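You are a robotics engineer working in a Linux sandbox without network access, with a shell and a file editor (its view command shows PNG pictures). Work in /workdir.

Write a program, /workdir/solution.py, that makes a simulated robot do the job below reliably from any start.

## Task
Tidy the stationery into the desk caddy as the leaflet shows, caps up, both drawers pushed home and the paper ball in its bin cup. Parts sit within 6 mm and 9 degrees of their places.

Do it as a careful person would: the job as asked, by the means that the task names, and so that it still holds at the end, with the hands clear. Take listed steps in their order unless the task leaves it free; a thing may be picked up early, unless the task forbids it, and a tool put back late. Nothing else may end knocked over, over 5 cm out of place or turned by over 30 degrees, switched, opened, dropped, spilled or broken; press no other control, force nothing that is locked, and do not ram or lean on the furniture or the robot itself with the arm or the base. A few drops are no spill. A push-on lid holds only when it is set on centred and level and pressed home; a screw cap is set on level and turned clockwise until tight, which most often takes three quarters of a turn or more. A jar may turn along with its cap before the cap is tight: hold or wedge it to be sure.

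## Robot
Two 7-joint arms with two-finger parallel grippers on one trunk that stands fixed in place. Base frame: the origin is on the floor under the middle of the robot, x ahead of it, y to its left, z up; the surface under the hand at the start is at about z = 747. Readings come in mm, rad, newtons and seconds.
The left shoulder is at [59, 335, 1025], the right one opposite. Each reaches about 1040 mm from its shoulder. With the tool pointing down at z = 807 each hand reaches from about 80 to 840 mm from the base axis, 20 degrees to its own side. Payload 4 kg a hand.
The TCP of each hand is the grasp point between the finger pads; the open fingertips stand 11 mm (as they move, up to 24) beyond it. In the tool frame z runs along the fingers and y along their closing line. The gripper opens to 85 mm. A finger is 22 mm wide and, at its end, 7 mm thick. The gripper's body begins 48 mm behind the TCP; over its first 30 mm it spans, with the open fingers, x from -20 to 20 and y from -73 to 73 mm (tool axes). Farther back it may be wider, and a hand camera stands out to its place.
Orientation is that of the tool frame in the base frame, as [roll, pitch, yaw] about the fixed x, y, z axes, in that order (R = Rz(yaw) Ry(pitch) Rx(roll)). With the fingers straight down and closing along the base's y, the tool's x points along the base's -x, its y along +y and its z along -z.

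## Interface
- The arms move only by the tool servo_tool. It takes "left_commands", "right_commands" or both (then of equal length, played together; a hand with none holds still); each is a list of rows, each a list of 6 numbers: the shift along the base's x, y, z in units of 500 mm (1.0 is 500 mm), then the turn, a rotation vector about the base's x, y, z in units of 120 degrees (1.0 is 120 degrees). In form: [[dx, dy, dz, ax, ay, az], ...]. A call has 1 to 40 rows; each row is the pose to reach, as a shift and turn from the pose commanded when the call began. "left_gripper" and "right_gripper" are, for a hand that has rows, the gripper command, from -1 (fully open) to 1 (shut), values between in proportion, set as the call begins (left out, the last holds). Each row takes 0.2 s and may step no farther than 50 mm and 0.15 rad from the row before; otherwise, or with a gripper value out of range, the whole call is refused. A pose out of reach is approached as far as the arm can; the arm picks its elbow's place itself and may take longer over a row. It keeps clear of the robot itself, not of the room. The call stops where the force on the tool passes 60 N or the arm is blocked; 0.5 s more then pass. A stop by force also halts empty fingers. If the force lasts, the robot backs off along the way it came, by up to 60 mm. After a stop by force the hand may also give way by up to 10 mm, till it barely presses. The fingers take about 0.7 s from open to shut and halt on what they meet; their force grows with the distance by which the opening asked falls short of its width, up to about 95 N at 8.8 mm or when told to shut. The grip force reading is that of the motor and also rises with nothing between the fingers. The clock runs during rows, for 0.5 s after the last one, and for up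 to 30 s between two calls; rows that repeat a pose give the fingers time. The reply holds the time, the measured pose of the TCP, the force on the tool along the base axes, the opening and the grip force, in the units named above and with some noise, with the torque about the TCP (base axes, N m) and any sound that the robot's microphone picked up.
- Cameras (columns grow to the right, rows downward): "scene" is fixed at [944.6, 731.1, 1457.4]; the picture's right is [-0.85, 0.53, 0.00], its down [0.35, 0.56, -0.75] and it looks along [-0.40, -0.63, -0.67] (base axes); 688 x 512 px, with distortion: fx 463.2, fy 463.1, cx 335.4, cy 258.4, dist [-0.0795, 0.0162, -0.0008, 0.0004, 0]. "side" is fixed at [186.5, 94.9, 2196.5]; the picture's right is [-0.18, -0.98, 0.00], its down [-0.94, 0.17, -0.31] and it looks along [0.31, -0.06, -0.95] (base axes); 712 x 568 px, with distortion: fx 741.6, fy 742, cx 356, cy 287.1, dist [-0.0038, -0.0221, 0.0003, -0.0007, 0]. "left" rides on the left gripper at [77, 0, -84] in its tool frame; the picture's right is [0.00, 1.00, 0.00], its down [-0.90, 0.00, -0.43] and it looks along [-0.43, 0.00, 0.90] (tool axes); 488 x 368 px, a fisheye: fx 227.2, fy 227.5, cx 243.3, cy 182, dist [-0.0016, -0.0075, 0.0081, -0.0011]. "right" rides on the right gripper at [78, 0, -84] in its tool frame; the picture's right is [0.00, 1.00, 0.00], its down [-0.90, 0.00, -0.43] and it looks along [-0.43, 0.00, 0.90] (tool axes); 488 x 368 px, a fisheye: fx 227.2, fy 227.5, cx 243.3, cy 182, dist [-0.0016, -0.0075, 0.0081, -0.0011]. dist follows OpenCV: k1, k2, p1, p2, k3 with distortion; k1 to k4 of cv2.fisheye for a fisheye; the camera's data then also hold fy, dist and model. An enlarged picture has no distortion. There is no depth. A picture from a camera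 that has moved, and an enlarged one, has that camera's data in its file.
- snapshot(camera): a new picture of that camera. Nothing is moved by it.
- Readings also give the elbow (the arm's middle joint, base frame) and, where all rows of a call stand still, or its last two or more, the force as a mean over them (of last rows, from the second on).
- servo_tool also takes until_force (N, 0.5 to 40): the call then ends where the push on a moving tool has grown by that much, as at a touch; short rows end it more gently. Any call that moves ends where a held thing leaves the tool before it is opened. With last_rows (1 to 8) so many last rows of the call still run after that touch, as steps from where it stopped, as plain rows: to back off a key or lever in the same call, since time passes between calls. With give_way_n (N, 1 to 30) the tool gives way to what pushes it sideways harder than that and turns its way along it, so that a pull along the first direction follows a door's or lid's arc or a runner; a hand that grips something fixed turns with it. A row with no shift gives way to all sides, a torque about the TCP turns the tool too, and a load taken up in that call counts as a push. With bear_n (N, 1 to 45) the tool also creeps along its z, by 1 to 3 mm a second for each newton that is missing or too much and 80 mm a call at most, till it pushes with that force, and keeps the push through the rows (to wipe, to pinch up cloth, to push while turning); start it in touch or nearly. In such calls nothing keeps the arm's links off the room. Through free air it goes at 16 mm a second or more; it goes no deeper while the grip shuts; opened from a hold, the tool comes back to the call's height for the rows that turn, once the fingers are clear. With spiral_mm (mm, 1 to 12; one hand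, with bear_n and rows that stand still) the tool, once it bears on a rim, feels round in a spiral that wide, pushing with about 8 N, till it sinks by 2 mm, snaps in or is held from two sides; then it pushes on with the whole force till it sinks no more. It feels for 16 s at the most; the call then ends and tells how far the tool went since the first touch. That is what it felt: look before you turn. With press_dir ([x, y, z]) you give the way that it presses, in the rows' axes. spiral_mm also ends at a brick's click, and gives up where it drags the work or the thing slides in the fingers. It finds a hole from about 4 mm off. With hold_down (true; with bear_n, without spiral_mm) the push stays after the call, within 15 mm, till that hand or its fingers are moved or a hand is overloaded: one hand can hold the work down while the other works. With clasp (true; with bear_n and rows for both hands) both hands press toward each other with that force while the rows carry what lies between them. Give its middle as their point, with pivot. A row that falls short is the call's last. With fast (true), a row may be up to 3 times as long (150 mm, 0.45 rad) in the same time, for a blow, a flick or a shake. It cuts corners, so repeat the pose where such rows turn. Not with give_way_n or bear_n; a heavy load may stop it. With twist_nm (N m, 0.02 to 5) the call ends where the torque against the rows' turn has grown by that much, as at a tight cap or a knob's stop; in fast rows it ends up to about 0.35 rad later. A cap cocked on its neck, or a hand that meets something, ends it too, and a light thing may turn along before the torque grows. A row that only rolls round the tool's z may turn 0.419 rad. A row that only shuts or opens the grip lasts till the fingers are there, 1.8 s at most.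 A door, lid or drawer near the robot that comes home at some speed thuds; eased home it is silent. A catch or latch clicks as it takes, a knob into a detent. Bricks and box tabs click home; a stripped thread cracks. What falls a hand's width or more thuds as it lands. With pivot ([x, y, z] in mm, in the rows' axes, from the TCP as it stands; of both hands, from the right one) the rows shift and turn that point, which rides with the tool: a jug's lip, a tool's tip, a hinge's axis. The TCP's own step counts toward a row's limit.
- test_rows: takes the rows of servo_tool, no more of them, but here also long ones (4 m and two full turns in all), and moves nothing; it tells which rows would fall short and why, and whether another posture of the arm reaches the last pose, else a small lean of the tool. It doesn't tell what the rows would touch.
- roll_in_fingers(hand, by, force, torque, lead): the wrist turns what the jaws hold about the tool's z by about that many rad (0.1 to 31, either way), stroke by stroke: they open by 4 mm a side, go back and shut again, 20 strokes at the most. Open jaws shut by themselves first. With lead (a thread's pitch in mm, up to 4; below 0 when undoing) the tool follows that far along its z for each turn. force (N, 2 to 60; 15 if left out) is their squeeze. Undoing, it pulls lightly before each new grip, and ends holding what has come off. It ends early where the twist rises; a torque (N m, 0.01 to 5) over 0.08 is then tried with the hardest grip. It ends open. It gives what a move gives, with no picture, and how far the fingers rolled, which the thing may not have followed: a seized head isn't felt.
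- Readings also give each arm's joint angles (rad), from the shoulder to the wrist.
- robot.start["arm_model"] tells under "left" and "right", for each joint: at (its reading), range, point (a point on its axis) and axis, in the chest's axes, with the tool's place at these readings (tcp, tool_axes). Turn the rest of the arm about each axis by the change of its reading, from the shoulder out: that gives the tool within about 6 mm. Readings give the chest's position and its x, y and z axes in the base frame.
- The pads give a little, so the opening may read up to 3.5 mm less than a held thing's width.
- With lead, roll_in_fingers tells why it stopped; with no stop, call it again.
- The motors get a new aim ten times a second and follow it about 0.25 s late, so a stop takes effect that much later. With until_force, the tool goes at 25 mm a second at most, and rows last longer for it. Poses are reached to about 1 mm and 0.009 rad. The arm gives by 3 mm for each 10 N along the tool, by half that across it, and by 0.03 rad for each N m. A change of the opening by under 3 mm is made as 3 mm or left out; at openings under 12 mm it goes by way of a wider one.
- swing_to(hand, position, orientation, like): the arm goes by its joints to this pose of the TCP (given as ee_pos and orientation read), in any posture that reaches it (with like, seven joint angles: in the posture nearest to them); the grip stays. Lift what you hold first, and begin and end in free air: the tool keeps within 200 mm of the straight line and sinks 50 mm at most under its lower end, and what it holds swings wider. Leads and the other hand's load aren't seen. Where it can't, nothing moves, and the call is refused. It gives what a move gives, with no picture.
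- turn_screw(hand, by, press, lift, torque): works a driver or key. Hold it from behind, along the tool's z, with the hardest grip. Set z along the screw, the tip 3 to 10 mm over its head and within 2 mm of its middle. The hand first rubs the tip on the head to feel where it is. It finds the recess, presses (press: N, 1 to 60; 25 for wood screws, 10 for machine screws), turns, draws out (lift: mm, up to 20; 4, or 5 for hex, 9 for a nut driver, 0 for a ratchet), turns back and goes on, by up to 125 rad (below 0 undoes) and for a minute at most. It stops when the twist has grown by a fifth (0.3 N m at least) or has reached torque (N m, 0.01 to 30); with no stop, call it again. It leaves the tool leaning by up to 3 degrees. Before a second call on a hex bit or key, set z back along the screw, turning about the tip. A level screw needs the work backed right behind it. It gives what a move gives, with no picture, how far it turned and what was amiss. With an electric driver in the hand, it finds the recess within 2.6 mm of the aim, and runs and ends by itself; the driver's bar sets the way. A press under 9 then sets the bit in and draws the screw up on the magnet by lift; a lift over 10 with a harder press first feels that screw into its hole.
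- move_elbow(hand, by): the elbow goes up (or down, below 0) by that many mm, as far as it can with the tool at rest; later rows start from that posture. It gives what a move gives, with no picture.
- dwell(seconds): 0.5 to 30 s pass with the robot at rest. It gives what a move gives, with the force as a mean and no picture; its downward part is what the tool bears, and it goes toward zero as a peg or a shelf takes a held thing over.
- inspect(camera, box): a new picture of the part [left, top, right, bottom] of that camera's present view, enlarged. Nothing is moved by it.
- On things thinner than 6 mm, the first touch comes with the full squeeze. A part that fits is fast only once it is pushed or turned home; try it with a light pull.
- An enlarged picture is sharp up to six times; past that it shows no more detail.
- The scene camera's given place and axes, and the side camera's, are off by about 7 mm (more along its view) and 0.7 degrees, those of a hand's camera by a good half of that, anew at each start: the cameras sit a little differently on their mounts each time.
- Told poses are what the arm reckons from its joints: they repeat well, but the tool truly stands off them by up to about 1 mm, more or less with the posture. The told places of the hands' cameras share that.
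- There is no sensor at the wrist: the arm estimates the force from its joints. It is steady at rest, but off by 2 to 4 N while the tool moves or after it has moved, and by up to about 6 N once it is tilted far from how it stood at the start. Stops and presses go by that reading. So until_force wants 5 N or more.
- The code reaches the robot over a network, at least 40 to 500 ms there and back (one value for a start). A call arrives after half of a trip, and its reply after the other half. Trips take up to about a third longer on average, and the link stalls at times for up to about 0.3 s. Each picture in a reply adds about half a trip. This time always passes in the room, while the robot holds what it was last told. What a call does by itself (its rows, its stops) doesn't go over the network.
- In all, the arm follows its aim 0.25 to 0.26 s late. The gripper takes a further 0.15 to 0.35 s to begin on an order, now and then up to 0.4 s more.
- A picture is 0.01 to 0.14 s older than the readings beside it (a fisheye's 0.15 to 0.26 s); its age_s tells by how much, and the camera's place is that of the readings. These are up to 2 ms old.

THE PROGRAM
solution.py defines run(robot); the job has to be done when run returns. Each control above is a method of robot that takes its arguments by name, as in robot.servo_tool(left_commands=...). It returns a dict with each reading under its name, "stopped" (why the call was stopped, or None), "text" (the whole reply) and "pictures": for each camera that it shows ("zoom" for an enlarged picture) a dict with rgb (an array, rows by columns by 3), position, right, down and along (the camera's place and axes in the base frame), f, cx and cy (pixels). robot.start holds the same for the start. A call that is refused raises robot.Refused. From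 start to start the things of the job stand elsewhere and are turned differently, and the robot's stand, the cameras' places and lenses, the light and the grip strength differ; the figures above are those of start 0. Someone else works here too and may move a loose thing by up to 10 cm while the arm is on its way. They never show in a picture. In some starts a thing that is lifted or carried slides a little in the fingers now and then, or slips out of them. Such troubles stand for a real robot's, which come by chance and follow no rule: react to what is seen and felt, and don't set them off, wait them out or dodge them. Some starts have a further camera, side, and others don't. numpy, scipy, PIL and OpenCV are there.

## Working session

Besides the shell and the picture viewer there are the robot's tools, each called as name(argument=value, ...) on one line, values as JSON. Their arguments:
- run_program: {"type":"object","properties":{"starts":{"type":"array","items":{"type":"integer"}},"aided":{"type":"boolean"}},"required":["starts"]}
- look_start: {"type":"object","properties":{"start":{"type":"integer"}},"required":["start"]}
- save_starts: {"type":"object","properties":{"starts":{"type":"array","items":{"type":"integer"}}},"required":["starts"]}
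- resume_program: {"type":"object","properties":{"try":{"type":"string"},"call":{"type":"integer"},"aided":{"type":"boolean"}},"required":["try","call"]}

Start 0 reads:
time_s: 0.0
left_ee_pos: [504.2, 203.0, 1047.1]
left_orientation: [3.14, 0.0, -3.14]
left_wrist_force: [0.0, 0.0, 0.0]
left_torque: [0.0, 0.0, 0.0]
left_gripper_width: 85.2
left_finger_force: 0.1
left_joint angles: [-0.155, 0.457, -0.691, 1.372, 0.291, 1.412, 2.611]
left_elbow: [239.1, 365.0, 1404.1]
right_ee_pos: [504.1, -203.2, 1021.7]
right_orientation: [3.14, 0.002, -3.14]
right_wrist_force: [0.0, 0.0, 0.0]
right_torque: [0.0, 0.0, 0.0]
right_gripper_width: 85.2
right_finger_force: 0.0
right_joint angles: [-0.335, 0.588, -1.049, 1.431, 0.51, 1.41, 2.423]
right_elbow: [274.0, -413.0, 1378.1]
chest position: [0.0, -0.0, 1024.8]
chest axes: [[1.0, 0.0003, 0.0], [-0.0003, 1.0, 0.0], [0.0, 0.0, 1.0]]
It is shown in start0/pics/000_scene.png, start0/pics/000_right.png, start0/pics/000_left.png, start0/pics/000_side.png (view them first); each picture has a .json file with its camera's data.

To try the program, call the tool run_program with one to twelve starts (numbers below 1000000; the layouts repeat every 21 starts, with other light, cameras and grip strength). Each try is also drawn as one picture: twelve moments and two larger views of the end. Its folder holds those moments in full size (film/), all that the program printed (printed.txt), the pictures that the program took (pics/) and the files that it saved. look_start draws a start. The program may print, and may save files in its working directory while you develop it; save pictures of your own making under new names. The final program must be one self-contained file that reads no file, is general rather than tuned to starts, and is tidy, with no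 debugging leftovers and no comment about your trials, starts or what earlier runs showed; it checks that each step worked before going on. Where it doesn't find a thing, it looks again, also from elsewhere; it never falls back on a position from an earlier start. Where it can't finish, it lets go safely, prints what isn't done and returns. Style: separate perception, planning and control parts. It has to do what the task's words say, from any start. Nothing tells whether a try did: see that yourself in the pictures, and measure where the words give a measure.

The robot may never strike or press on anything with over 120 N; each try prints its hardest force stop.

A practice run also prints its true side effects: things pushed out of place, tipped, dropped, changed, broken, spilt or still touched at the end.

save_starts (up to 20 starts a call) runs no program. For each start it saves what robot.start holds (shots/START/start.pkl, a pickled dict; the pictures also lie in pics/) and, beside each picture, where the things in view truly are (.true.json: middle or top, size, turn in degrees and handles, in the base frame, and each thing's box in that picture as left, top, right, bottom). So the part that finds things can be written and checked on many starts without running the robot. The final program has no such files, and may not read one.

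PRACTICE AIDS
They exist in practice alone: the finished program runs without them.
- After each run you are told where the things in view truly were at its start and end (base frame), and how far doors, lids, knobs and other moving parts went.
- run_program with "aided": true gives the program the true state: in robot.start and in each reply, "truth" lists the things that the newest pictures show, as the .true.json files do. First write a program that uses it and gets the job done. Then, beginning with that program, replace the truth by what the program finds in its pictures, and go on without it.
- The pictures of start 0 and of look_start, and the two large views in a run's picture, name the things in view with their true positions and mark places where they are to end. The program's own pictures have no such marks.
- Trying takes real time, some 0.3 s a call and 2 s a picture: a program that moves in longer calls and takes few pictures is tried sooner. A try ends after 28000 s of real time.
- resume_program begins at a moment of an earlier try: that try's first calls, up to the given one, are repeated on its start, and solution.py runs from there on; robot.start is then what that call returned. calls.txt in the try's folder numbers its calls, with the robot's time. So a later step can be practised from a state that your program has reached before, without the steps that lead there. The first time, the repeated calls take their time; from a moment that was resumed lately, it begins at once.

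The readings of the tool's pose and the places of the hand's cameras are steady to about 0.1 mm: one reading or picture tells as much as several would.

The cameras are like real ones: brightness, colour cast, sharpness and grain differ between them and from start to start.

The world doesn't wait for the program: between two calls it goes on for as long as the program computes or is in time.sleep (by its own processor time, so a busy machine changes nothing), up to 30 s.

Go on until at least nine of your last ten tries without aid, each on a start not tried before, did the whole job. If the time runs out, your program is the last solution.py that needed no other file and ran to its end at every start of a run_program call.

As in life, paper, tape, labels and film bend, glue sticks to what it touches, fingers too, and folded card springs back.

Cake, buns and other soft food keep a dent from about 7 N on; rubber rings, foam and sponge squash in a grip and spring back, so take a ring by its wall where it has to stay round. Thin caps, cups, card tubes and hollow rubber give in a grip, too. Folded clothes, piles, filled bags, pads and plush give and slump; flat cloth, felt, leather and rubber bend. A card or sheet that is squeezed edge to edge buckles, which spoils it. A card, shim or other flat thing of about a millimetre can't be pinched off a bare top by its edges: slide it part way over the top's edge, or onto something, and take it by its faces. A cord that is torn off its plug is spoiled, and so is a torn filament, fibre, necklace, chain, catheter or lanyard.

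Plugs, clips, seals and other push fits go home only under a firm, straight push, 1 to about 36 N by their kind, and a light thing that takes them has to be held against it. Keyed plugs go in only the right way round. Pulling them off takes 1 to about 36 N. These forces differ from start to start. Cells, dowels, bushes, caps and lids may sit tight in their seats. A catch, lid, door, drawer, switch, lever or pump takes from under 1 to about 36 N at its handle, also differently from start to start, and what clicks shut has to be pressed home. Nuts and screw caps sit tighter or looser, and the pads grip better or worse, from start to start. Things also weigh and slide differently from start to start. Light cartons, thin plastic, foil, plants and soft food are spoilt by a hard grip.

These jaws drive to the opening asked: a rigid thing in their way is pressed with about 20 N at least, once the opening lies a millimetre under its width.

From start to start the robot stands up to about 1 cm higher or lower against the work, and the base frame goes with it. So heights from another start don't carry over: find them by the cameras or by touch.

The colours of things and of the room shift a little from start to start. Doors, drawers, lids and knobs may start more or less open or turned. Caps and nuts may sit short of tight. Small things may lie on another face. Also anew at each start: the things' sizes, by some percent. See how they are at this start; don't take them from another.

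```bash
cd /workdir; ls -laR . | head -50; cat start0/pics/*.json; nproc; free -g; python3 -c "import cv2, scipy, numpy; print(cv2.__version__, scipy.__version__, numpy.__version__)"
```

```text
.:
total 16
drwxr-xr-x  4 agent agent 4096 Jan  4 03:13 .
drwxr-xr-x 22 root  root  4096 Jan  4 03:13 ..
drwxr-xr-x  2 agent agent 4096 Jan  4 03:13 pics
drwxr-xr-x  3 agent agent 4096 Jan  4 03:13 start0

./pics:
total 8
drwxr-xr-x 2 agent agent 4096 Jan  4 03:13 .
drwxr-xr-x 4 agent agent 4096 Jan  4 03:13 ..

./start0:
total 12
drwxr-xr-x 3 agent agent 4096 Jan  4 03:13 .
drwxr-xr-x 4 agent agent 4096 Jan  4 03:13 ..
drwxr-xr-x 2 agent agent 4096 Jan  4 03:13 pics

./start0/pics:
total 1568
drwxr-xr-x 2 agent agent   4096 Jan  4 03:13 .
drwxr-xr-x 3 agent agent   4096 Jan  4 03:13 ..
-rw-r--r-- 1 agent agent    271 Jan  1  1970 000_left.json
-rw-r--r-- 1 agent agent 272422 Jan  1  1970 000_left.png
-rw-r--r-- 1 agent agent    272 Jan  1  1970 000_right.json
-rw-r--r-- 1 agent agent 292367 Jan  1  1970 000_right.png
-rw-r--r-- 1 agent agent    274 Jan  1  1970 000_scene.json
-rw-r--r-- 1 agent agent 447203 Jan  1  1970 000_scene.png
-rw-r--r-- 1 agent agent    274 Jan  1  1970 000_side.json
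-rw-r--r-- 1 agent agent 558432 Jan  1  1970 000_side.png
{"position": [428.1, 203.8, 1131.9], "right": [-0.0032, 1.0, 0.0026], "down": [0.9023, 0.0018, 0.4309], "along": [0.4309, 0.0037, -0.9023], "f": 227.2, "cx": 243.3, "cy": 182.0, "fy": 227.5, "dist": [-0.0016, -0.0075, 0.0081, -0.0011], "model": "fisheye", "age_s": 0.229}{"position": [426.9, -203.0, 1105.8], "right": [-0.0034, 1.0, 0.0033], "down": [0.9018, 0.0016, 0.4322], "along": [0.4322, 0.0043, -0.9018], "f": 227.2, "cx": 243.3, "cy": 182.0, "fy": 227.5, "dist": [-0.0016, -0.0075, 0.0081, -0.0011], "model": "fisheye", "age_s": 0.226}{"position": [944.6, 731.1, 1457.4], "right": [-0.8471, 0.5315, 0.0], "down": [0.3535, 0.5633, -0.7468], "along": [-0.3969, -0.6326, -0.665], "f": 463.2, "cx": 335.4, "cy": 258.4, "fy": 463.1, "dist": [-0.0795, 0.0162, -0.0008, 0.0004, 0], "model": "radial", "age_s": 0.071}{"position": [186.5, 94.9, 2196.5], "right": [-0.1778, -0.9841, 0.0], "down": [-0.9353, 0.169, -0.3109], "along": [0.306, -0.0553, -0.9504], "f": 741.6, "cx": 356.0, "cy": 287.1, "fy": 742.0, "dist": [-0.0038, -0.0221, 0.0003, -0.0007, 0], "model": "radial", "age_s": 0.068}2
               total        used        free      shared  buff/cache   available
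Mem:               3           0           3           0           0           3
Swap:              0           0           0
4.12.0 1.16.1 2.3.5
```

View /workdir/start0/pics/000_scene.png

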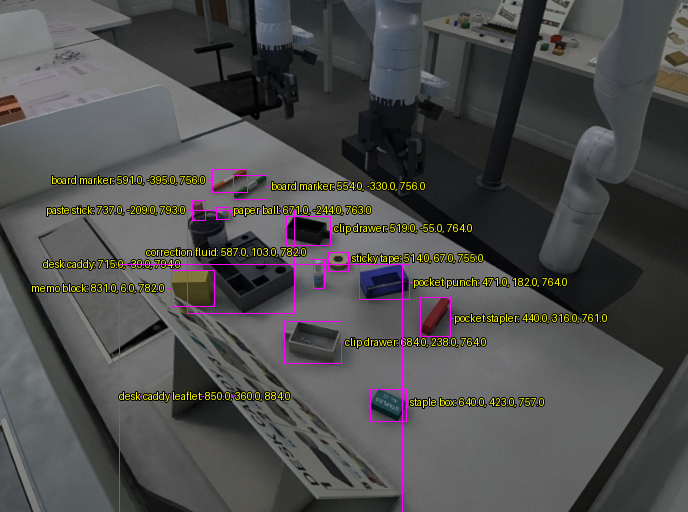

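View /workdir/start0/pics/000_right.png

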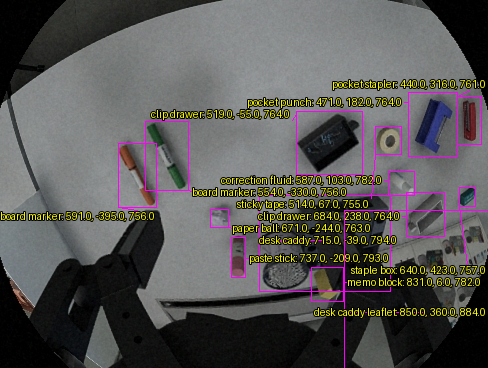

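View /workdir/start0/pics/000_left.png

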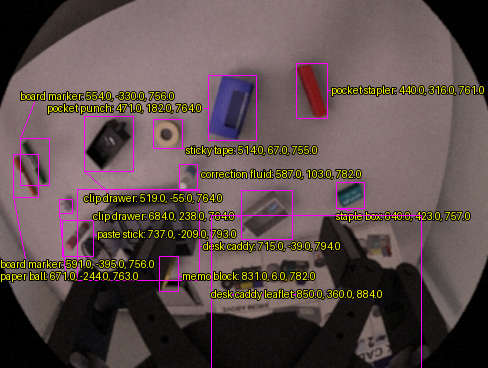

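View /workdir/start0/pics/000_side.png

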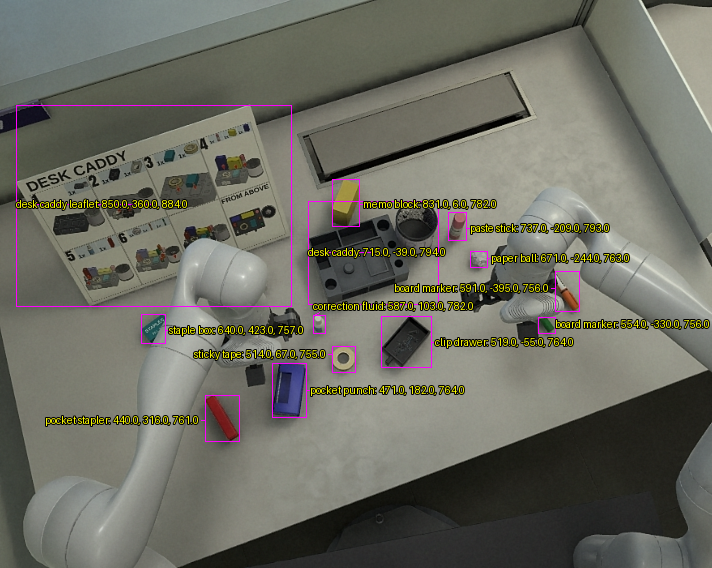

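save_starts(starts=[0,1,2,3,4,5,6,7,8,9,10,11,12,13,14,15,16,17,18,19])

```text
shots/0: start.pkl, pics/000_scene.true.json, pics/000_right.true.json, pics/000_left.true.json, pics/000_side.true.json
shots/1: start.pkl, pics/000_scene.true.json, pics/000_right.true.json, pics/000_left.true.json, pics/000_side.true.json
shots/2: start.pkl, pics/000_scene.true.json, pics/000_right.true.json, pics/000_left.true.json, pics/000_side.true.json
shots/3: start.pkl, pics/000_scene.true.json, pics/000_right.true.json, pics/000_left.true.json, pics/000_side.true.json
shots/4: start.pkl, pics/000_scene.true.json, pics/000_right.true.json, pics/000_left.true.json, pics/000_side.true.json
shots/5: start.pkl, pics/000_scene.true.json, pics/000_right.true.json, pics/000_left.true.json, pics/000_side.true.json
shots/6: start.pkl, pics/000_scene.true.json, pics/000_right.true.json, pics/000_left.true.json, pics/000_side.true.json
shots/7: start.pkl, pics/000_scene.true.json, pics/000_right.true.json, pics/000_left.true.json, pics/000_side.true.json
shots/8: start.pkl, pics/000_scene.true.json, pics/000_right.true.json, pics/000_left.true.json, pics/000_side.true.json
shots/9: start.pkl, pics/000_scene.true.json, pics/000_right.true.json, pics/000_left.true.json, pics/000_side.true.json
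shots/10: start.pkl, pics/000_scene.true.json, pics/000_right.true.json, pics/000_left.true.json, pics/000_side.true.json
shots/11: start.pkl, pics/000_scene.true.json, pics/000_right.true.json, pics/000_left.true.json, pics/000_side.true.json
shots/12: start.pkl, pics/000_scene.true.json, pics/000_right.true.json, pics/000_left.true.json, pics/000_side.true.json
shots/13: start.pkl, pics/000_scene.true.json, pics/000_right.true.json, pics/000_left.true.json, pics/000_side.true.json
shots/14: start.pkl, pics/000_scene.true.json, pics/000_right.true.json, pics/000_left.true.json, pics/000_side.true.json
shots/15: start.pkl, pics/000_scene.true.json, pics/000_right.true.json, pics/000_left.true.json, pics/000_side.true.json
shots/16: start.pkl, pics/000_scene.true.json, pics/000_right.true.json, pics/000_left.true.json, pics/000_side.true.json
shots/17: start.pkl, pics/000_scene.true.json, pics/000_right.true.json, pics/000_left.true.json, pics/000_side.true.json
shots/18: start.pkl, pics/000_scene.true.json, pics/000_right.true.json, pics/000_left.true.json, pics/000_side.true.json
shots/19: start.pkl, pics/000_scene.true.json, pics/000_right.true.json, pics/000_left.true.json, pics/000_side.true.json
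```

look_start(start=1)

```text
time_s: 0.0
left_ee_pos: [540.3, 59.7, 1087.3]
left_orientation: [3.142, 0.0, -3.141]
left_wrist_force: [0.0, 0.0, 0.0]
left_torque: [0.0, 0.0, 0.0]
left_gripper_width: 85.1
left_finger_force: 0.1
left_joint angles: [0.368, 0.623, -0.33, 0.883, 0.19, 1.66, 2.52]
left_elbow: [290.1, 248.0, 1367.9]
right_ee_pos: [468.6, -275.3, 1050.8]
right_orientation: [3.14, 0.001, 3.141]
right_wrist_force: [0.0, 0.0, 0.0]
right_torque: [0.0, 0.0, 0.0]
right_gripper_width: 85.1
right_finger_force: 0.2
right_joint angles: [-0.661, 0.545, -1.293, 1.52, 0.524, 1.471, 2.498]
right_elbow: [221.9, -469.1, 1387.9]
chest position: [0.0, -0.0, 1024.7]
chest axes: [[1.0, -0.0004, 0.0], [0.0004, 1.0, 0.0], [0.0, 0.0, 1.0]]
pictures: runs/002_start1/pics/000_scene.png, runs/002_start1/pics/000_right.png, runs/002_start1/pics/000_left.png, runs/002_start1/pics/000_side.png
```

```bash
cd /workdir; ls -R shots/0 runs; cat shots/0/pics/000_side.true.json; echo; python3 -c "
import pickle
d=pickle.load(open('shots/0/start.pkl','rb'))
for k,v in d.items():
    if k=='pictures':
        for c,p in v.items(): print(c,{a:(b.shape if hasattr(b,'shape') else b) for a,b in p.items()})
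    else: print(k,v)
"
```

```text
runs:
002_start1

runs/002_start1:
pics

runs/002_start1/pics:
000_left.json
000_left.png
000_right.json
000_right.png
000_scene.json
000_scene.png
000_side.json
000_side.png

shots/0:
pics
start.pkl

shots/0/pics:
000_left.json
000_left.png
000_left.true.json
000_right.json
000_right.png
000_right.true.json
000_scene.json
000_scene.png
000_scene.true.json
000_side.json
000_side.png
000_side.true.json
{"time_s": 0.0, "things": [{"name": "desk caddy", "centre": [715.0, -39.0, 794.0], "size": [253.0, 133.0, 93.0], "yaw": -82.0, "tilt": 0, "foot_top_z": [747.0, 840.0], "box": [308, 201, 438, 304]}, {"name": "pocket punch", "centre": [471.0, 182.0, 764.0], "size": [96.0, 54.0, 33.0], "yaw": -16.0, "tilt": 0, "foot_top_z": [747.0, 781.0], "box": [272, 363, 306, 417]}, {"name": "pocket stapler", "centre": [440.0, 316.0, 761.0], "size": [91.0, 20.0, 28.0], "yaw": 23.0, "tilt": 0, "foot_top_z": [747.0, 775.0], "box": [205, 395, 239, 441]}, {"name": "memo block", "centre": [831.0, 6.0, 782.0], "size": [70.0, 33.0, 70.0], "yaw": -30.0, "tilt": 0, "foot_top_z": [747.0, 818.0], "box": [332, 179, 359, 226]}, {"name": "paste stick", "centre": [737.0, -209.0, 793.0], "size": [24.0, 24.0, 91.0], "yaw": -130.0, "tilt": 0, "foot_top_z": [747.0, 838.0], "box": [448, 212, 466, 240]}, {"name": "correction fluid", "centre": [587.0, 103.0, 782.0], "size": [22.0, 22.0, 69.0], "yaw": -170.0, "tilt": 0, "foot_top_z": [747.0, 817.0], "box": [313, 315, 325, 333]}, {"name": "board marker", "centre": [554.0, -330.0, 756.0], "size": [17.0, 19.0, 122.0], "yaw": -68.0, "tilt": 90, "foot_top_z": [743.0, 769.0], "box": [538, 317, 555, 333]}, {"name": "board marker", "centre": [591.0, -395.0, 756.0], "size": [17.0, 19.0, 122.0], "yaw": 109.0, "tilt": 90, "foot_top_z": [743.0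, 769.0], "box": [555, 271, 579, 311]}, {"name": "sticky tape", "centre": [514.0, 67.0, 755.0], "size": [46.0, 46.0, 15.0], "yaw": 173.0, "tilt": 0, "foot_top_z": [747.0, 762.0], "box": [332, 346, 355, 372]}, {"name": "staple box", "centre": [640.0, 423.0, 757.0], "size": [31.0, 52.0, 19.0], "yaw": -152.0, "tilt": 0, "foot_top_z": [747.0, 766.0], "box": [141, 314, 165, 343]}, {"name": "clip drawer", "centre": [684.0, 238.0, 764.0], "size": [53.0, 104.0, 33.0], "yaw": 42.0, "tilt": 0, "foot_top_z": [747.0, 780.0]}, {"name": "clip drawer", "centre": [519.0, -55.0, 764.0], "size": [53.0, 104.0, 33.0], "yaw": -141.0, "tilt": 0, "foot_top_z": [747.0, 780.0], "box": [381, 316, 431, 367]}, {"name": "paper ball", "centre": [671.0, -244.0, 763.0], "size": [32.0, 35.0, 31.0], "yaw": -83.0, "tilt": 0, "foot_top_z": [747.0, 778.0], "box": [470, 251, 487, 267]}, {"name": "desk caddy leaflet", "centre": [850.0, 360.0, 884.0], "size": [432.0, 198.0, 273.0], "yaw": -79.0, "tilt": 0, "foot_top_z": [747.0, 1020.0], "box": [16, 105, 291, 306]}]}
stopped None
text time_s: 0.0
left_ee_pos: [504.2, 203.0, 1047.1]
left_orientation: [3.14, 0.0, -3.14]
left_wrist_force: [0.0, 0.0, 0.0]
left_torque: [0.0, 0.0, 0.0]
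left_gripper_width: 85.2
left_finger_force: 0.1
left_joint angles: [-0.155, 0.457, -0.691, 1.372, 0.291, 1.412, 2.611]
left_elbow: [239.1, 365.0, 1404.1]
right_ee_pos: [504.1, -203.2, 1021.7]
right_orientation: [3.14, 0.002, -3.14]
right_wrist_force: [0.0, 0.0, 0.0]
right_torque: [0.0, 0.0, 0.0]
right_gripper_width: 85.2
right_finger_force: 0.0
right_joint angles: [-0.335, 0.588, -1.049, 1.431, 0.51, 1.41, 2.423]
right_elbow: [274.0, -413.0, 1378.1]
chest position: [0.0, -0.0, 1024.8]
chest axes: [[1.0, 0.0003, 0.0], [-0.0003, 1.0, 0.0], [0.0, 0.0, 1.0]]
time_s 0.0
left_ee_pos [504.2, 203.0, 1047.1]
left_orientation [3.14, 0.0, -3.14]
left_wrist_force [0.0, 0.0, 0.0]
left_torque [0.0, 0.0, 0.0]
left_gripper_width 85.2
left_finger_force 0.1
left_joint angles [-0.155, 0.457, -0.691, 1.372, 0.291, 1.412, 2.611]
left_elbow [239.1, 365.0, 1404.1]
right_ee_pos [504.1, -203.2, 1021.7]
right_orientation [3.14, 0.002, -3.14]
right_wrist_force [0.0, 0.0, 0.0]
right_torque [0.0, 0.0, 0.0]
right_gripper_width 85.2
right_finger_force 0.0
right_joint angles [-0.335, 0.588, -1.049, 1.431, 0.51, 1.41, 2.423]
right_elbow [274.0, -413.0, 1378.1]
chest position [0.0, -0.0, 1024.8]
chest axes [[1.0, 0.0003, 0.0], [-0.0003, 1.0, 0.0], [0.0, 0.0, 1.0]]
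scene {'position': (3,), 'right': (3,), 'down': (3,), 'along': (3,), 'f': 463.2, 'cx': 335.4, 'cy': 258.4, 'fy': 463.1, 'dist': (5,), 'model': 'radial', 'age_s': 0.071, 'rgb': (512, 688, 3)}
right {'position': (3,), 'right': (3,), 'down': (3,), 'along': (3,), 'f': 227.2, 'cx': 243.3, 'cy': 182.0, 'fy': 227.5, 'dist': (4,), 'model': 'fisheye', 'age_s': 0.226, 'rgb': (368, 488, 3)}
left {'position': (3,), 'right': (3,), 'down': (3,), 'along': (3,), 'f': 227.2, 'cx': 243.3, 'cy': 182.0, 'fy': 227.5, 'dist': (4,), 'model': 'fisheye', 'age_s': 0.229, 'rgb': (368, 488, 3)}
side {'position': (3,), 'right': (3,), 'down': (3,), 'along': (3,), 'f': 741.6, 'cx': 356.0, 'cy': 287.1, 'fy': 742.0, 'dist': (5,), 'model': 'radial', 'age_s': 0.068, 'rgb': (568, 712, 3)}
arm_model {'left': {'at': [-0.15586, 0.45797, -0.69115, 1.37218, 0.2906, 1.41284, 2.61101], 'range': [[-3.05433, 3.05433], [-2.19911, 2.19911], [-3.05433, 3.05433], [0.03491, 2.53073], [-3.05433, 3.05433], [-2.04204, 2.04204], [-3.05433, 3.05433]], 'point': [[60.0, 330.0, -128.4], [59.2, 335.3, 0.0], [150.1, 356.0, 188.7], [239.1, 365.1, 379.2], [414.0, 255.7, 348.2], [504.2, 202.7, 331.6], [504.2, 202.8, 164.1]], 'axis': [[0.0, 0.0, -1.0], [-0.1552, 0.9879, 0.0], [0.4368, 0.0686, 0.8969], [0.4452, 0.8499, -0.2819], [0.8525, -0.4986, -0.1571], [0.5051, 0.8631, 0.0012], [0.0008, 0.001, -1.0]], 'slides': [False, False, False, False, False, False, False], 'tcp': [504.4, 202.9, 22.1], 'tool_axes': [[-1.0, -0.0011, -0.0008], [-0.0011, 1.0, 0.001], [0.0008, 0.001, -1.0]]}, 'right': {'at': [-0.33441, 0.58887, -1.04947, 1.43082, 0.50946, 1.40953, 2.42287], 'range': [[-3.05433, 3.05433], [-2.19911, 2.19911], [-3.05433, 3.05433], [0.03491, 2.53073], [-3.05433, 3.05433], [-2.04204, 2.04204], [-3.05433, 3.05433]], 'point': [[60.0, -330.0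, -128.4], [58.2, -335.1, 0.0], [166.5, -379.4, 174.9], [273.6, -413.3, 353.0], [425.0, -273.1, 323.1], [503.6, -204.0, 306.4], [503.8, -203.5, 139.0]], 'axis': [[0.0, 0.0, 1.0], [0.3282, 0.9446, 0.0], [-0.5247, 0.1823, -0.8316], [-0.5177, 0.7071, 0.4816], [-0.7424, -0.6511, 0.1579], [-0.6593, 0.7519, 0.0], [-0.0021, -0.0019, 1.0]], 'slides': [False, False, False, False, False, False, False], 'tcp': [504.1, -203.3, -3.1], 'tool_axes': [[-1.0, -0.0012, -0.0021], [-0.0012, 1.0, 0.0019], [0.0021, 0.0019, -1.0]]}}
```

save_starts(starts=[20,21,22,23,24,25,26,27,28,29,30,31,32,33,34,35,36,37,38,39])

```text
shots/20: start.pkl, pics/000_scene.true.json, pics/000_right.true.json, pics/000_left.true.json, pics/000_side.true.json
shots/21: start.pkl, pics/000_scene.true.json, pics/000_right.true.json, pics/000_left.true.json, pics/000_side.true.json
shots/22: start.pkl, pics/000_scene.true.json, pics/000_right.true.json, pics/000_left.true.json, pics/000_side.true.json
shots/23: start.pkl, pics/000_scene.true.json, pics/000_right.true.json, pics/000_left.true.json, pics/000_side.true.json
shots/24: start.pkl, pics/000_scene.true.json, pics/000_right.true.json, pics/000_left.true.json, pics/000_side.true.json
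shots/25: start.pkl, pics/000_scene.true.json, pics/000_right.true.json, pics/000_left.true.json, pics/000_side.true.json
shots/26: start.pkl, pics/000_scene.true.json, pics/000_right.true.json, pics/000_left.true.json, pics/000_side.true.json
shots/27: start.pkl, pics/000_scene.true.json, pics/000_right.true.json, pics/000_left.true.json, pics/000_side.true.json
shots/28: start.pkl, pics/000_scene.true.json, pics/000_right.true.json, pics/000_left.true.json, pics/000_side.true.json
shots/29: start.pkl, pics/000_scene.true.json, pics/000_right.true.json, pics/000_left.true.json, pics/000_side.true.json
shots/30: start.pkl, pics/000_scene.true.json, pics/000_right.true.json, pics/000_left.true.json, pics/000_side.true.json
shots/31: start.pkl, pics/000_scene.true.json, pics/000_right.true.json, pics/000_left.true.json, pics/000_side.true.json
shots/32: start.pkl, pics/000_scene.true.json, pics/000_right.true.json, pics/000_left.true.json, pics/000_side.true.json
shots/33: start.pkl, pics/000_scene.true.json, pics/000_right.true.json, pics/000_left.true.json, pics/000_side.true.json
shots/34: start.pkl, pics/000_scene.true.json, pics/000_right.true.json, pics/000_left.true.json, pics/000_side.true.json
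shots/35: start.pkl, pics/000_scene.true.json, pics/000_right.true.json, pics/000_left.true.json, pics/000_side.true.json
shots/36: start.pkl, pics/000_scene.true.json, pics/000_right.true.json, pics/000_left.true.json, pics/000_side.true.json
shots/37: start.pkl, pics/000_scene.true.json, pics/000_right.true.json, pics/000_left.true.json, pics/000_side.true.json
shots/38: start.pkl, pics/000_scene.true.json, pics/000_right.true.json, pics/000_left.true.json, pics/000_side.true.json
shots/39: start.pkl, pics/000_scene.true.json, pics/000_right.true.json, pics/000_left.true.json, pics/000_side.true.json
```

```bash
cd /workdir; cat > /tmp/tr.py <<'E'
import json,glob,pickle,sys
def truth(s):
    seen=[]
    for f in sorted(glob.glob(f'/workdir/shots/{s}/pics/*.true.json')):
        for t in json.load(open(f))['things']:
            if not any(u['name']==t['name'] and u['centre']==t['centre'] for u in seen): seen.append(t)
    return seen
if __name__=='__main__':
  for s in map(int,sys.argv[1:]):
    d=pickle.load(open(f'/workdir/shots/{s}/start.pkl','rb'))
    print('start',s,list(d['pictures']),d['left_ee_pos'],d['right_ee_pos'], d['pictures']['scene']['position'])
    for t in sorted(truth(s),key=lambda t:t['name']): print('  ',t['name'],t['centre'],t['size'],t['yaw'],t['tilt'],t['foot_top_z'], {k:v for k,v in t.items() if k not in('name','centre','size','yaw','tilt','foot_top_z','box')} or '')
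E
python3 /tmp/tr.py 0 1 2 3 4 5 21 22
```

```text
start 0 ['scene', 'right', 'left', 'side'] [504.2, 203.0, 1047.1] [504.1, -203.2, 1021.7] [ 944.6  731.1 1457.4]
   board marker [554.0, -330.0, 756.0] [17.0, 19.0, 122.0] -68.0 90 [743.0, 769.0] 
   board marker [591.0, -395.0, 756.0] [17.0, 19.0, 122.0] 109.0 90 [743.0, 769.0] 
   clip drawer [684.0, 238.0, 764.0] [53.0, 104.0, 33.0] 42.0 0 [747.0, 780.0] 
   clip drawer [519.0, -55.0, 764.0] [53.0, 104.0, 33.0] -141.0 0 [747.0, 780.0] 
   correction fluid [587.0, 103.0, 782.0] [22.0, 22.0, 69.0] -170.0 0 [747.0, 817.0] 
   desk caddy [715.0, -39.0, 794.0] [253.0, 133.0, 93.0] -82.0 0 [747.0, 840.0] 
   desk caddy leaflet [850.0, 360.0, 884.0] [432.0, 198.0, 273.0] -79.0 0 [747.0, 1020.0] 
   memo block [831.0, 6.0, 782.0] [70.0, 33.0, 70.0] -30.0 0 [747.0, 818.0] 
   paper ball [671.0, -244.0, 763.0] [32.0, 35.0, 31.0] -83.0 0 [747.0, 778.0] 
   paste stick [737.0, -209.0, 793.0] [24.0, 24.0, 91.0] -130.0 0 [747.0, 838.0] 
   pocket punch [471.0, 182.0, 764.0] [96.0, 54.0, 33.0] -16.0 0 [747.0, 781.0] 
   pocket stapler [440.0, 316.0, 761.0] [91.0, 20.0, 28.0] 23.0 0 [747.0, 775.0] 
   staple box [640.0, 423.0, 757.0] [31.0, 52.0, 19.0] -152.0 0 [747.0, 766.0] 
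   sticky tape [514.0, 67.0, 755.0] [46.0, 46.0, 15.0] 173.0 0 [747.0, 762.0] 
start 1 ['scene', 'right', 'left', 'side'] [540.3, 59.7, 1087.3] [468.6, -275.3, 1050.8] [ 176.4  657.3 1472.2]
   board marker [626.0, -331.0, 766.0] [18.0, 20.0, 130.0] -93.0 90 [752.0, 780.0] 
   board marker [607.0, -429.0, 766.0] [18.0, 20.0, 130.0] 90.0 90 [752.0, 780.0] 
   clip drawer [400.0, 43.0, 774.0] [56.0, 110.0, 35.0] -179.0 0 [756.0, 791.0] 
   clip drawer [793.0, -86.0, 774.0] [56.0, 110.0, 35.0] 1.0 0 [756.0, 791.0] 
   correction fluid [577.0, 237.0, 793.0] [24.0, 24.0, 74.0] 6.0 0 [756.0, 830.0] 
   desk caddy [663.0, -71.0, 806.0] [269.0, 142.0, 99.0] -89.0 0 [756.0, 855.0] 
   memo block [726.0, -389.0, 794.0] [75.0, 35.0, 75.0] -2.0 0 [756.0, 831.0] 
   paper ball [559.0, -262.0, 773.0] [34.0, 37.0, 33.0] -76.0 0 [756.0, 789.0] 
   paste stick [470.0, -203.0, 805.0] [26.0, 26.0, 96.0] -156.0 0 [756.0, 853.0] 
   pocket punch [674.0, 167.0, 774.0] [102.0, 57.0, 35.0] 106.0 0 [756.0, 792.0] 
   pocket stapler [562.0, 412.0, 771.0] [96.0, 22.0, 29.0] -72.0 0 [756.0, 786.0] 
   staple box [751.0, 308.0, 766.0] [33.0, 55.0, 20.0] 38.0 0 [756.0, 776.0] 
   sticky tape [547.0, 122.0, 764.0] [49.0, 49.0, 16.0] 3.0 0 [757.0, 772.0] 
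start 2 ['scene', 'right', 'left', 'side'] [454.6, 67.1, 1041.6] [473.4, -410.1, 1006.6] [ 133.   644.3 1384.9]
   board marker [480.0, -284.0, 756.0] [18.0, 20.0, 128.0] -121.0 90 [742.0, 769.0] 
   board marker [458.0, -448.0, 756.0] [18.0, 20.0, 128.0] 67.0 90 [742.0, 769.0] 
   clip drawer [513.0, 71.0, 764.0] [56.0, 109.0, 35.0] -11.0 0 [746.0, 781.0] 
   clip drawer [478.0, -146.0, 764.0] [56.0, 109.0, 35.0] -89.0 0 [746.0, 781.0] 
   correction fluid [643.0, -81.0, 783.0] [23.0, 23.0, 73.0] 139.0 0 [746.0, 819.0] 
   desk caddy [753.0, -181.0, 795.0] [266.0, 140.0, 98.0] -103.0 0 [746.0, 844.0] 
   memo block [716.0, -446.0, 783.0] [74.0, 35.0, 74.0] 165.0 0 [746.0, 820.0] 
   paper ball [653.0, -360.0, 763.0] [34.0, 36.0, 33.0] -135.0 0 [746.0, 779.0] 
   paste stick [672.0, -510.0, 794.0] [25.0, 25.0, 95.0] 72.0 0 [746.0, 842.0] 
   pocket punch [628.0, 209.0, 764.0] [101.0, 56.0, 35.0] -156.0 0 [746.0, 782.0] 
   pocket stapler [584.0, 365.0, 761.0] [95.0, 21.0, 29.0] 3.0 0 [746.0, 776.0] 
   staple box [778.0, 325.0, 756.0] [33.0, 54.0, 19.0] 155.0 0 [746.0, 766.0] 
   sticky tape [821.0, 99.0, 754.0] [49.0, 49.0, 16.0] 161.0 0 [746.0, 762.0] 
start 3 ['scene', 'right', 'left', 'side'] [515.2, 172.6, 1039.9] [534.1, -344.5, 1023.6] [1136.  -513.2 1521.7]
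   board marker [560.0, -331.0, 751.0] [18.0, 20.0, 131.0] -95.0 90 [737.0, 764.0] 
   board marker [621.0, -423.0, 751.0] [18.0, 20.0, 131.0] 68.0 90 [737.0, 764.0] 
   clip drawer [517.0, 17.0, 759.0] [57.0, 111.0, 35.0] -19.0 0 [741.0, 776.0] 
   clip drawer [530.0, -143.0, 759.0] [57.0, 111.0, 35.0] -106.0 0 [741.0, 776.0] 
   correction fluid [872.0, -24.0, 778.0] [24.0, 24.0, 74.0] -55.0 0 [741.0, 815.0] 
   desk caddy [705.0, -52.0, 791.0] [271.0, 142.0, 99.0] -98.0 0 [741.0, 840.0] 
   memo block [717.0, -343.0, 779.0] [75.0, 36.0, 75.0] -114.0 0 [741.0, 816.0] 
   paper ball [521.0, -237.0, 758.0] [34.0, 37.0, 33.0] -131.0 0 [741.0, 774.0] 
   paste stick [762.0, -264.0, 790.0] [26.0, 26.0, 97.0] 64.0 0 [741.0, 838.0] 
   pocket punch [717.0, 239.0, 759.0] [103.0, 57.0, 36.0] 12.0 0 [741.0, 777.0] 
   pocket stapler [646.0, 425.0, 756.0] [97.0, 22.0, 30.0] 158.0 0 [741.0, 771.0] 
   staple box [526.0, 417.0, 751.0] [34.0, 55.0, 20.0] 10.0 0 [741.0, 761.0] 
   sticky tape [598.0, 153.0, 749.0] [49.0, 49.0, 16.0] 65.0 0 [741.0, 757.0] 
start 4 ['scene', 'right', 'left', 'side'] [374.9, 21.8, 1053.8] [494.2, -560.9, 1007.5] [ 450.6  457.  1581.7]
   board marker [467.0, -485.0, 759.0] [17.0, 19.0, 125.0] -104.0 90 [746.0, 772.0] 
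   board marker [582.0, -606.0, 759.0] [17.0, 19.0, 125.0] 72.0 90 [746.0, 772.0] 
   clip drawer [569.0, -136.0, 767.0] [54.0, 106.0, 34.0] 87.0 0 [750.0, 784.0] 
   clip drawer [488.0, -377.0, 767.0] [54.0, 106.0, 34.0] 172.0 0 [750.0, 784.0] 
   correction fluid [751.0, -418.0, 785.0] [23.0, 23.0, 71.0] -14.0 0 [750.0, 821.0] 
   desk caddy [706.0, -232.0, 798.0] [260.0, 137.0, 95.0] -105.0 0 [750.0, 845.0] 
   memo block [662.0, -542.0, 786.0] [72.0, 34.0, 72.0] 80.0 0 [750.0, 822.0] 
   paper ball [637.0, -416.0, 766.0] [33.0, 36.0, 32.0] -78.0 0 [750.0, 782.0] 
   paste stick [549.0, -406.0, 796.0] [25.0, 25.0, 93.0] -88.0 0 [750.0, 843.0] 
   pocket punch [513.0, -242.0, 767.0] [99.0, 55.0, 34.0] 30.0 0 [750.0, 784.0] 
   pocket stapler [663.0, 41.0, 764.0] [93.0, 21.0, 28.0] -154.0 0 [750.0, 778.0] 
   staple box [768.0, 60.0, 759.0] [32.0, 53.0, 19.0] 111.0 0 [750.0, 769.0] 
   sticky tape [837.0, 145.0, 757.0] [47.0, 47.0, 15.0] -1.0 0 [750.0, 765.0] 
start 5 ['scene', 'right', 'left', 'side'] [375.9, -2.9, 1013.0] [399.2, -484.5, 1065.1] [1310.   204.5 1543.2]
   board marker [454.0, -406.0, 763.0] [17.0, 20.0, 128.0] -121.0 90 [750.0, 777.0] 
   board marker [527.0, -570.0, 763.0] [17.0, 20.0, 128.0] 79.0 90 [750.0, 777.0] 
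   clip drawer [678.0, -59.0, 771.0] [56.0, 109.0, 35.0] 48.0 0 [754.0, 788.0] 
   clip drawer [522.0, -57.0, 771.0] [56.0, 109.0, 35.0] -11.0 0 [754.0, 788.0] 
   correction fluid [798.0, -40.0, 790.0] [23.0, 23.0, 73.0] 67.0 0 [754.0, 827.0] 
   desk caddy [717.0, -254.0, 803.0] [266.0, 140.0, 98.0] 7.0 0 [754.0, 851.0] 
   memo block [776.0, -593.0, 791.0] [74.0, 35.0, 74.0] -44.0 0 [754.0, 828.0] 
   paper ball [655.0, -394.0, 770.0] [34.0, 36.0, 33.0] -103.0 0 [754.0, 786.0] 
   paste stick [707.0, -399.0, 801.0] [25.0, 25.0, 95.0] -91.0 0 [754.0, 849.0] 
   pocket punch [532.0, 214.0, 771.0] [101.0, 56.0, 35.0] 115.0 0 [754.0, 789.0] 
   pocket stapler [768.0, 295.0, 768.0] [95.0, 21.0, 29.0] -160.0 0 [754.0, 783.0] 
   staple box [667.0, 159.0, 763.0] [33.0, 54.0, 19.0] -158.0 0 [754.0, 773.0] 
   sticky tape [621.0, 82.0, 761.0] [49.0, 49.0, 16.0] 14.0 0 [754.0, 769.0] 
start 21 ['scene', 'right', 'left', 'side'] [435.7, 148.4, 1108.5] [405.6, -216.7, 1094.0] [ 888.9 -451.1 1710.3]
   board marker [554.0, -330.0, 756.0] [17.0, 19.0, 122.0] -68.0 90 [743.0, 769.0] 
   board marker [590.0, -395.0, 756.0] [17.0, 19.0, 122.0] 109.0 90 [743.0, 769.0] 
   clip drawer [684.0, 238.0, 764.0] [53.0, 104.0, 33.0] 42.0 0 [747.0, 780.0] 
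   clip drawer [519.0, -55.0, 764.0] [53.0, 104.0, 33.0] -141.0 0 [747.0, 780.0] 
   correction fluid [587.0, 103.0, 782.0] [22.0, 22.0, 69.0] -170.0 0 [747.0, 817.0] 
   desk caddy [715.0, -39.0, 794.0] [253.0, 133.0, 93.0] -82.0 0 [747.0, 840.0] 
   memo block [831.0, 6.0, 782.0] [70.0, 33.0, 70.0] -30.0 0 [747.0, 818.0] 
   paper ball [671.0, -244.0, 763.0] [32.0, 35.0, 31.0] -83.0 0 [747.0, 778.0] 
   paste stick [737.0, -209.0, 793.0] [24.0, 24.0, 91.0] -130.0 0 [747.0, 838.0] 
   pocket punch [471.0, 182.0, 764.0] [96.0, 54.0, 33.0] -16.0 0 [747.0, 781.0] 
   pocket stapler [440.0, 316.0, 761.0] [91.0, 20.0, 28.0] 23.0 0 [747.0, 775.0] 
   staple box [640.0, 423.0, 757.0] [31.0, 52.0, 19.0] -152.0 0 [747.0, 766.0] 
   sticky tape [514.0, 66.0, 755.0] [46.0, 46.0, 15.0] 173.0 0 [747.0, 762.0] 
start 22 ['scene', 'right', 'left', 'side'] [536.2, 86.6, 1018.9] [516.5, -372.7, 1056.6] [1146.3 -252.7 1655. ]
   board marker [626.0, -331.0, 766.0] [18.0, 20.0, 130.0] -93.0 90 [752.0, 780.0] 
   board marker [607.0, -429.0, 766.0] [18.0, 20.0, 130.0] 90.0 90 [752.0, 780.0] 
   clip drawer [400.0, 43.0, 774.0] [56.0, 110.0, 35.0] -179.0 0 [756.0, 791.0] 
   clip drawer [793.0, -86.0, 774.0] [56.0, 110.0, 35.0] 1.0 0 [756.0, 791.0] 
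   correction fluid [577.0, 237.0, 793.0] [24.0, 24.0, 74.0] 6.0 0 [756.0, 830.0] 
   desk caddy [663.0, -71.0, 806.0] [269.0, 142.0, 99.0] -89.0 0 [756.0, 855.0] 
   desk caddy leaflet [914.0, 254.0, 890.0] [424.0, 194.0, 268.0] -92.0 0 [756.0, 1024.0] 
   memo block [726.0, -389.0, 794.0] [75.0, 35.0, 75.0] -2.0 0 [756.0, 831.0] 
   paper ball [559.0, -262.0, 773.0] [34.0, 37.0, 33.0] -76.0 0 [756.0, 789.0] 
   paste stick [470.0, -203.0, 805.0] [26.0, 26.0, 96.0] -156.0 0 [756.0, 853.0] 
   pocket punch [674.0, 167.0, 774.0] [102.0, 57.0, 35.0] 106.0 0 [756.0, 792.0] 
   pocket stapler [562.0, 412.0, 771.0] [96.0, 22.0, 29.0] -72.0 0 [756.0, 786.0] 
   staple box [751.0, 308.0, 766.0] [33.0, 55.0, 20.0] 38.0 0 [756.0, 776.0] 
   sticky tape [547.0, 122.0, 764.0] [49.0, 49.0, 16.0] 3.0 0 [757.0, 772.0] 
```

```bash
cd /workdir; mkdir -p my; python3 -c "
import pickle,numpy as np,cv2
ims=[]
for s in range(21):
    d=pickle.load(open(f'shots/{s}/start.pkl','rb'))
    im=cv2.resize(d['pictures']['scene']['rgb'],(600,450),interpolation=cv2.INTER_AREA)
    cv2.putText(im,str(s),(5,25),0,1,(255,255,0),2)
    ims.append(im)
for k in range(3):
    sub=(ims+[ims[0]*0]*6)[k*9:k*9+9]
    cv2.imwrite(f'my/scenes{k}.png',np.vstack([np.hstack(sub[i*3:i*3+3]) for i in range(3)])[:,:,::-1])
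"
```

```text
(no output)
```

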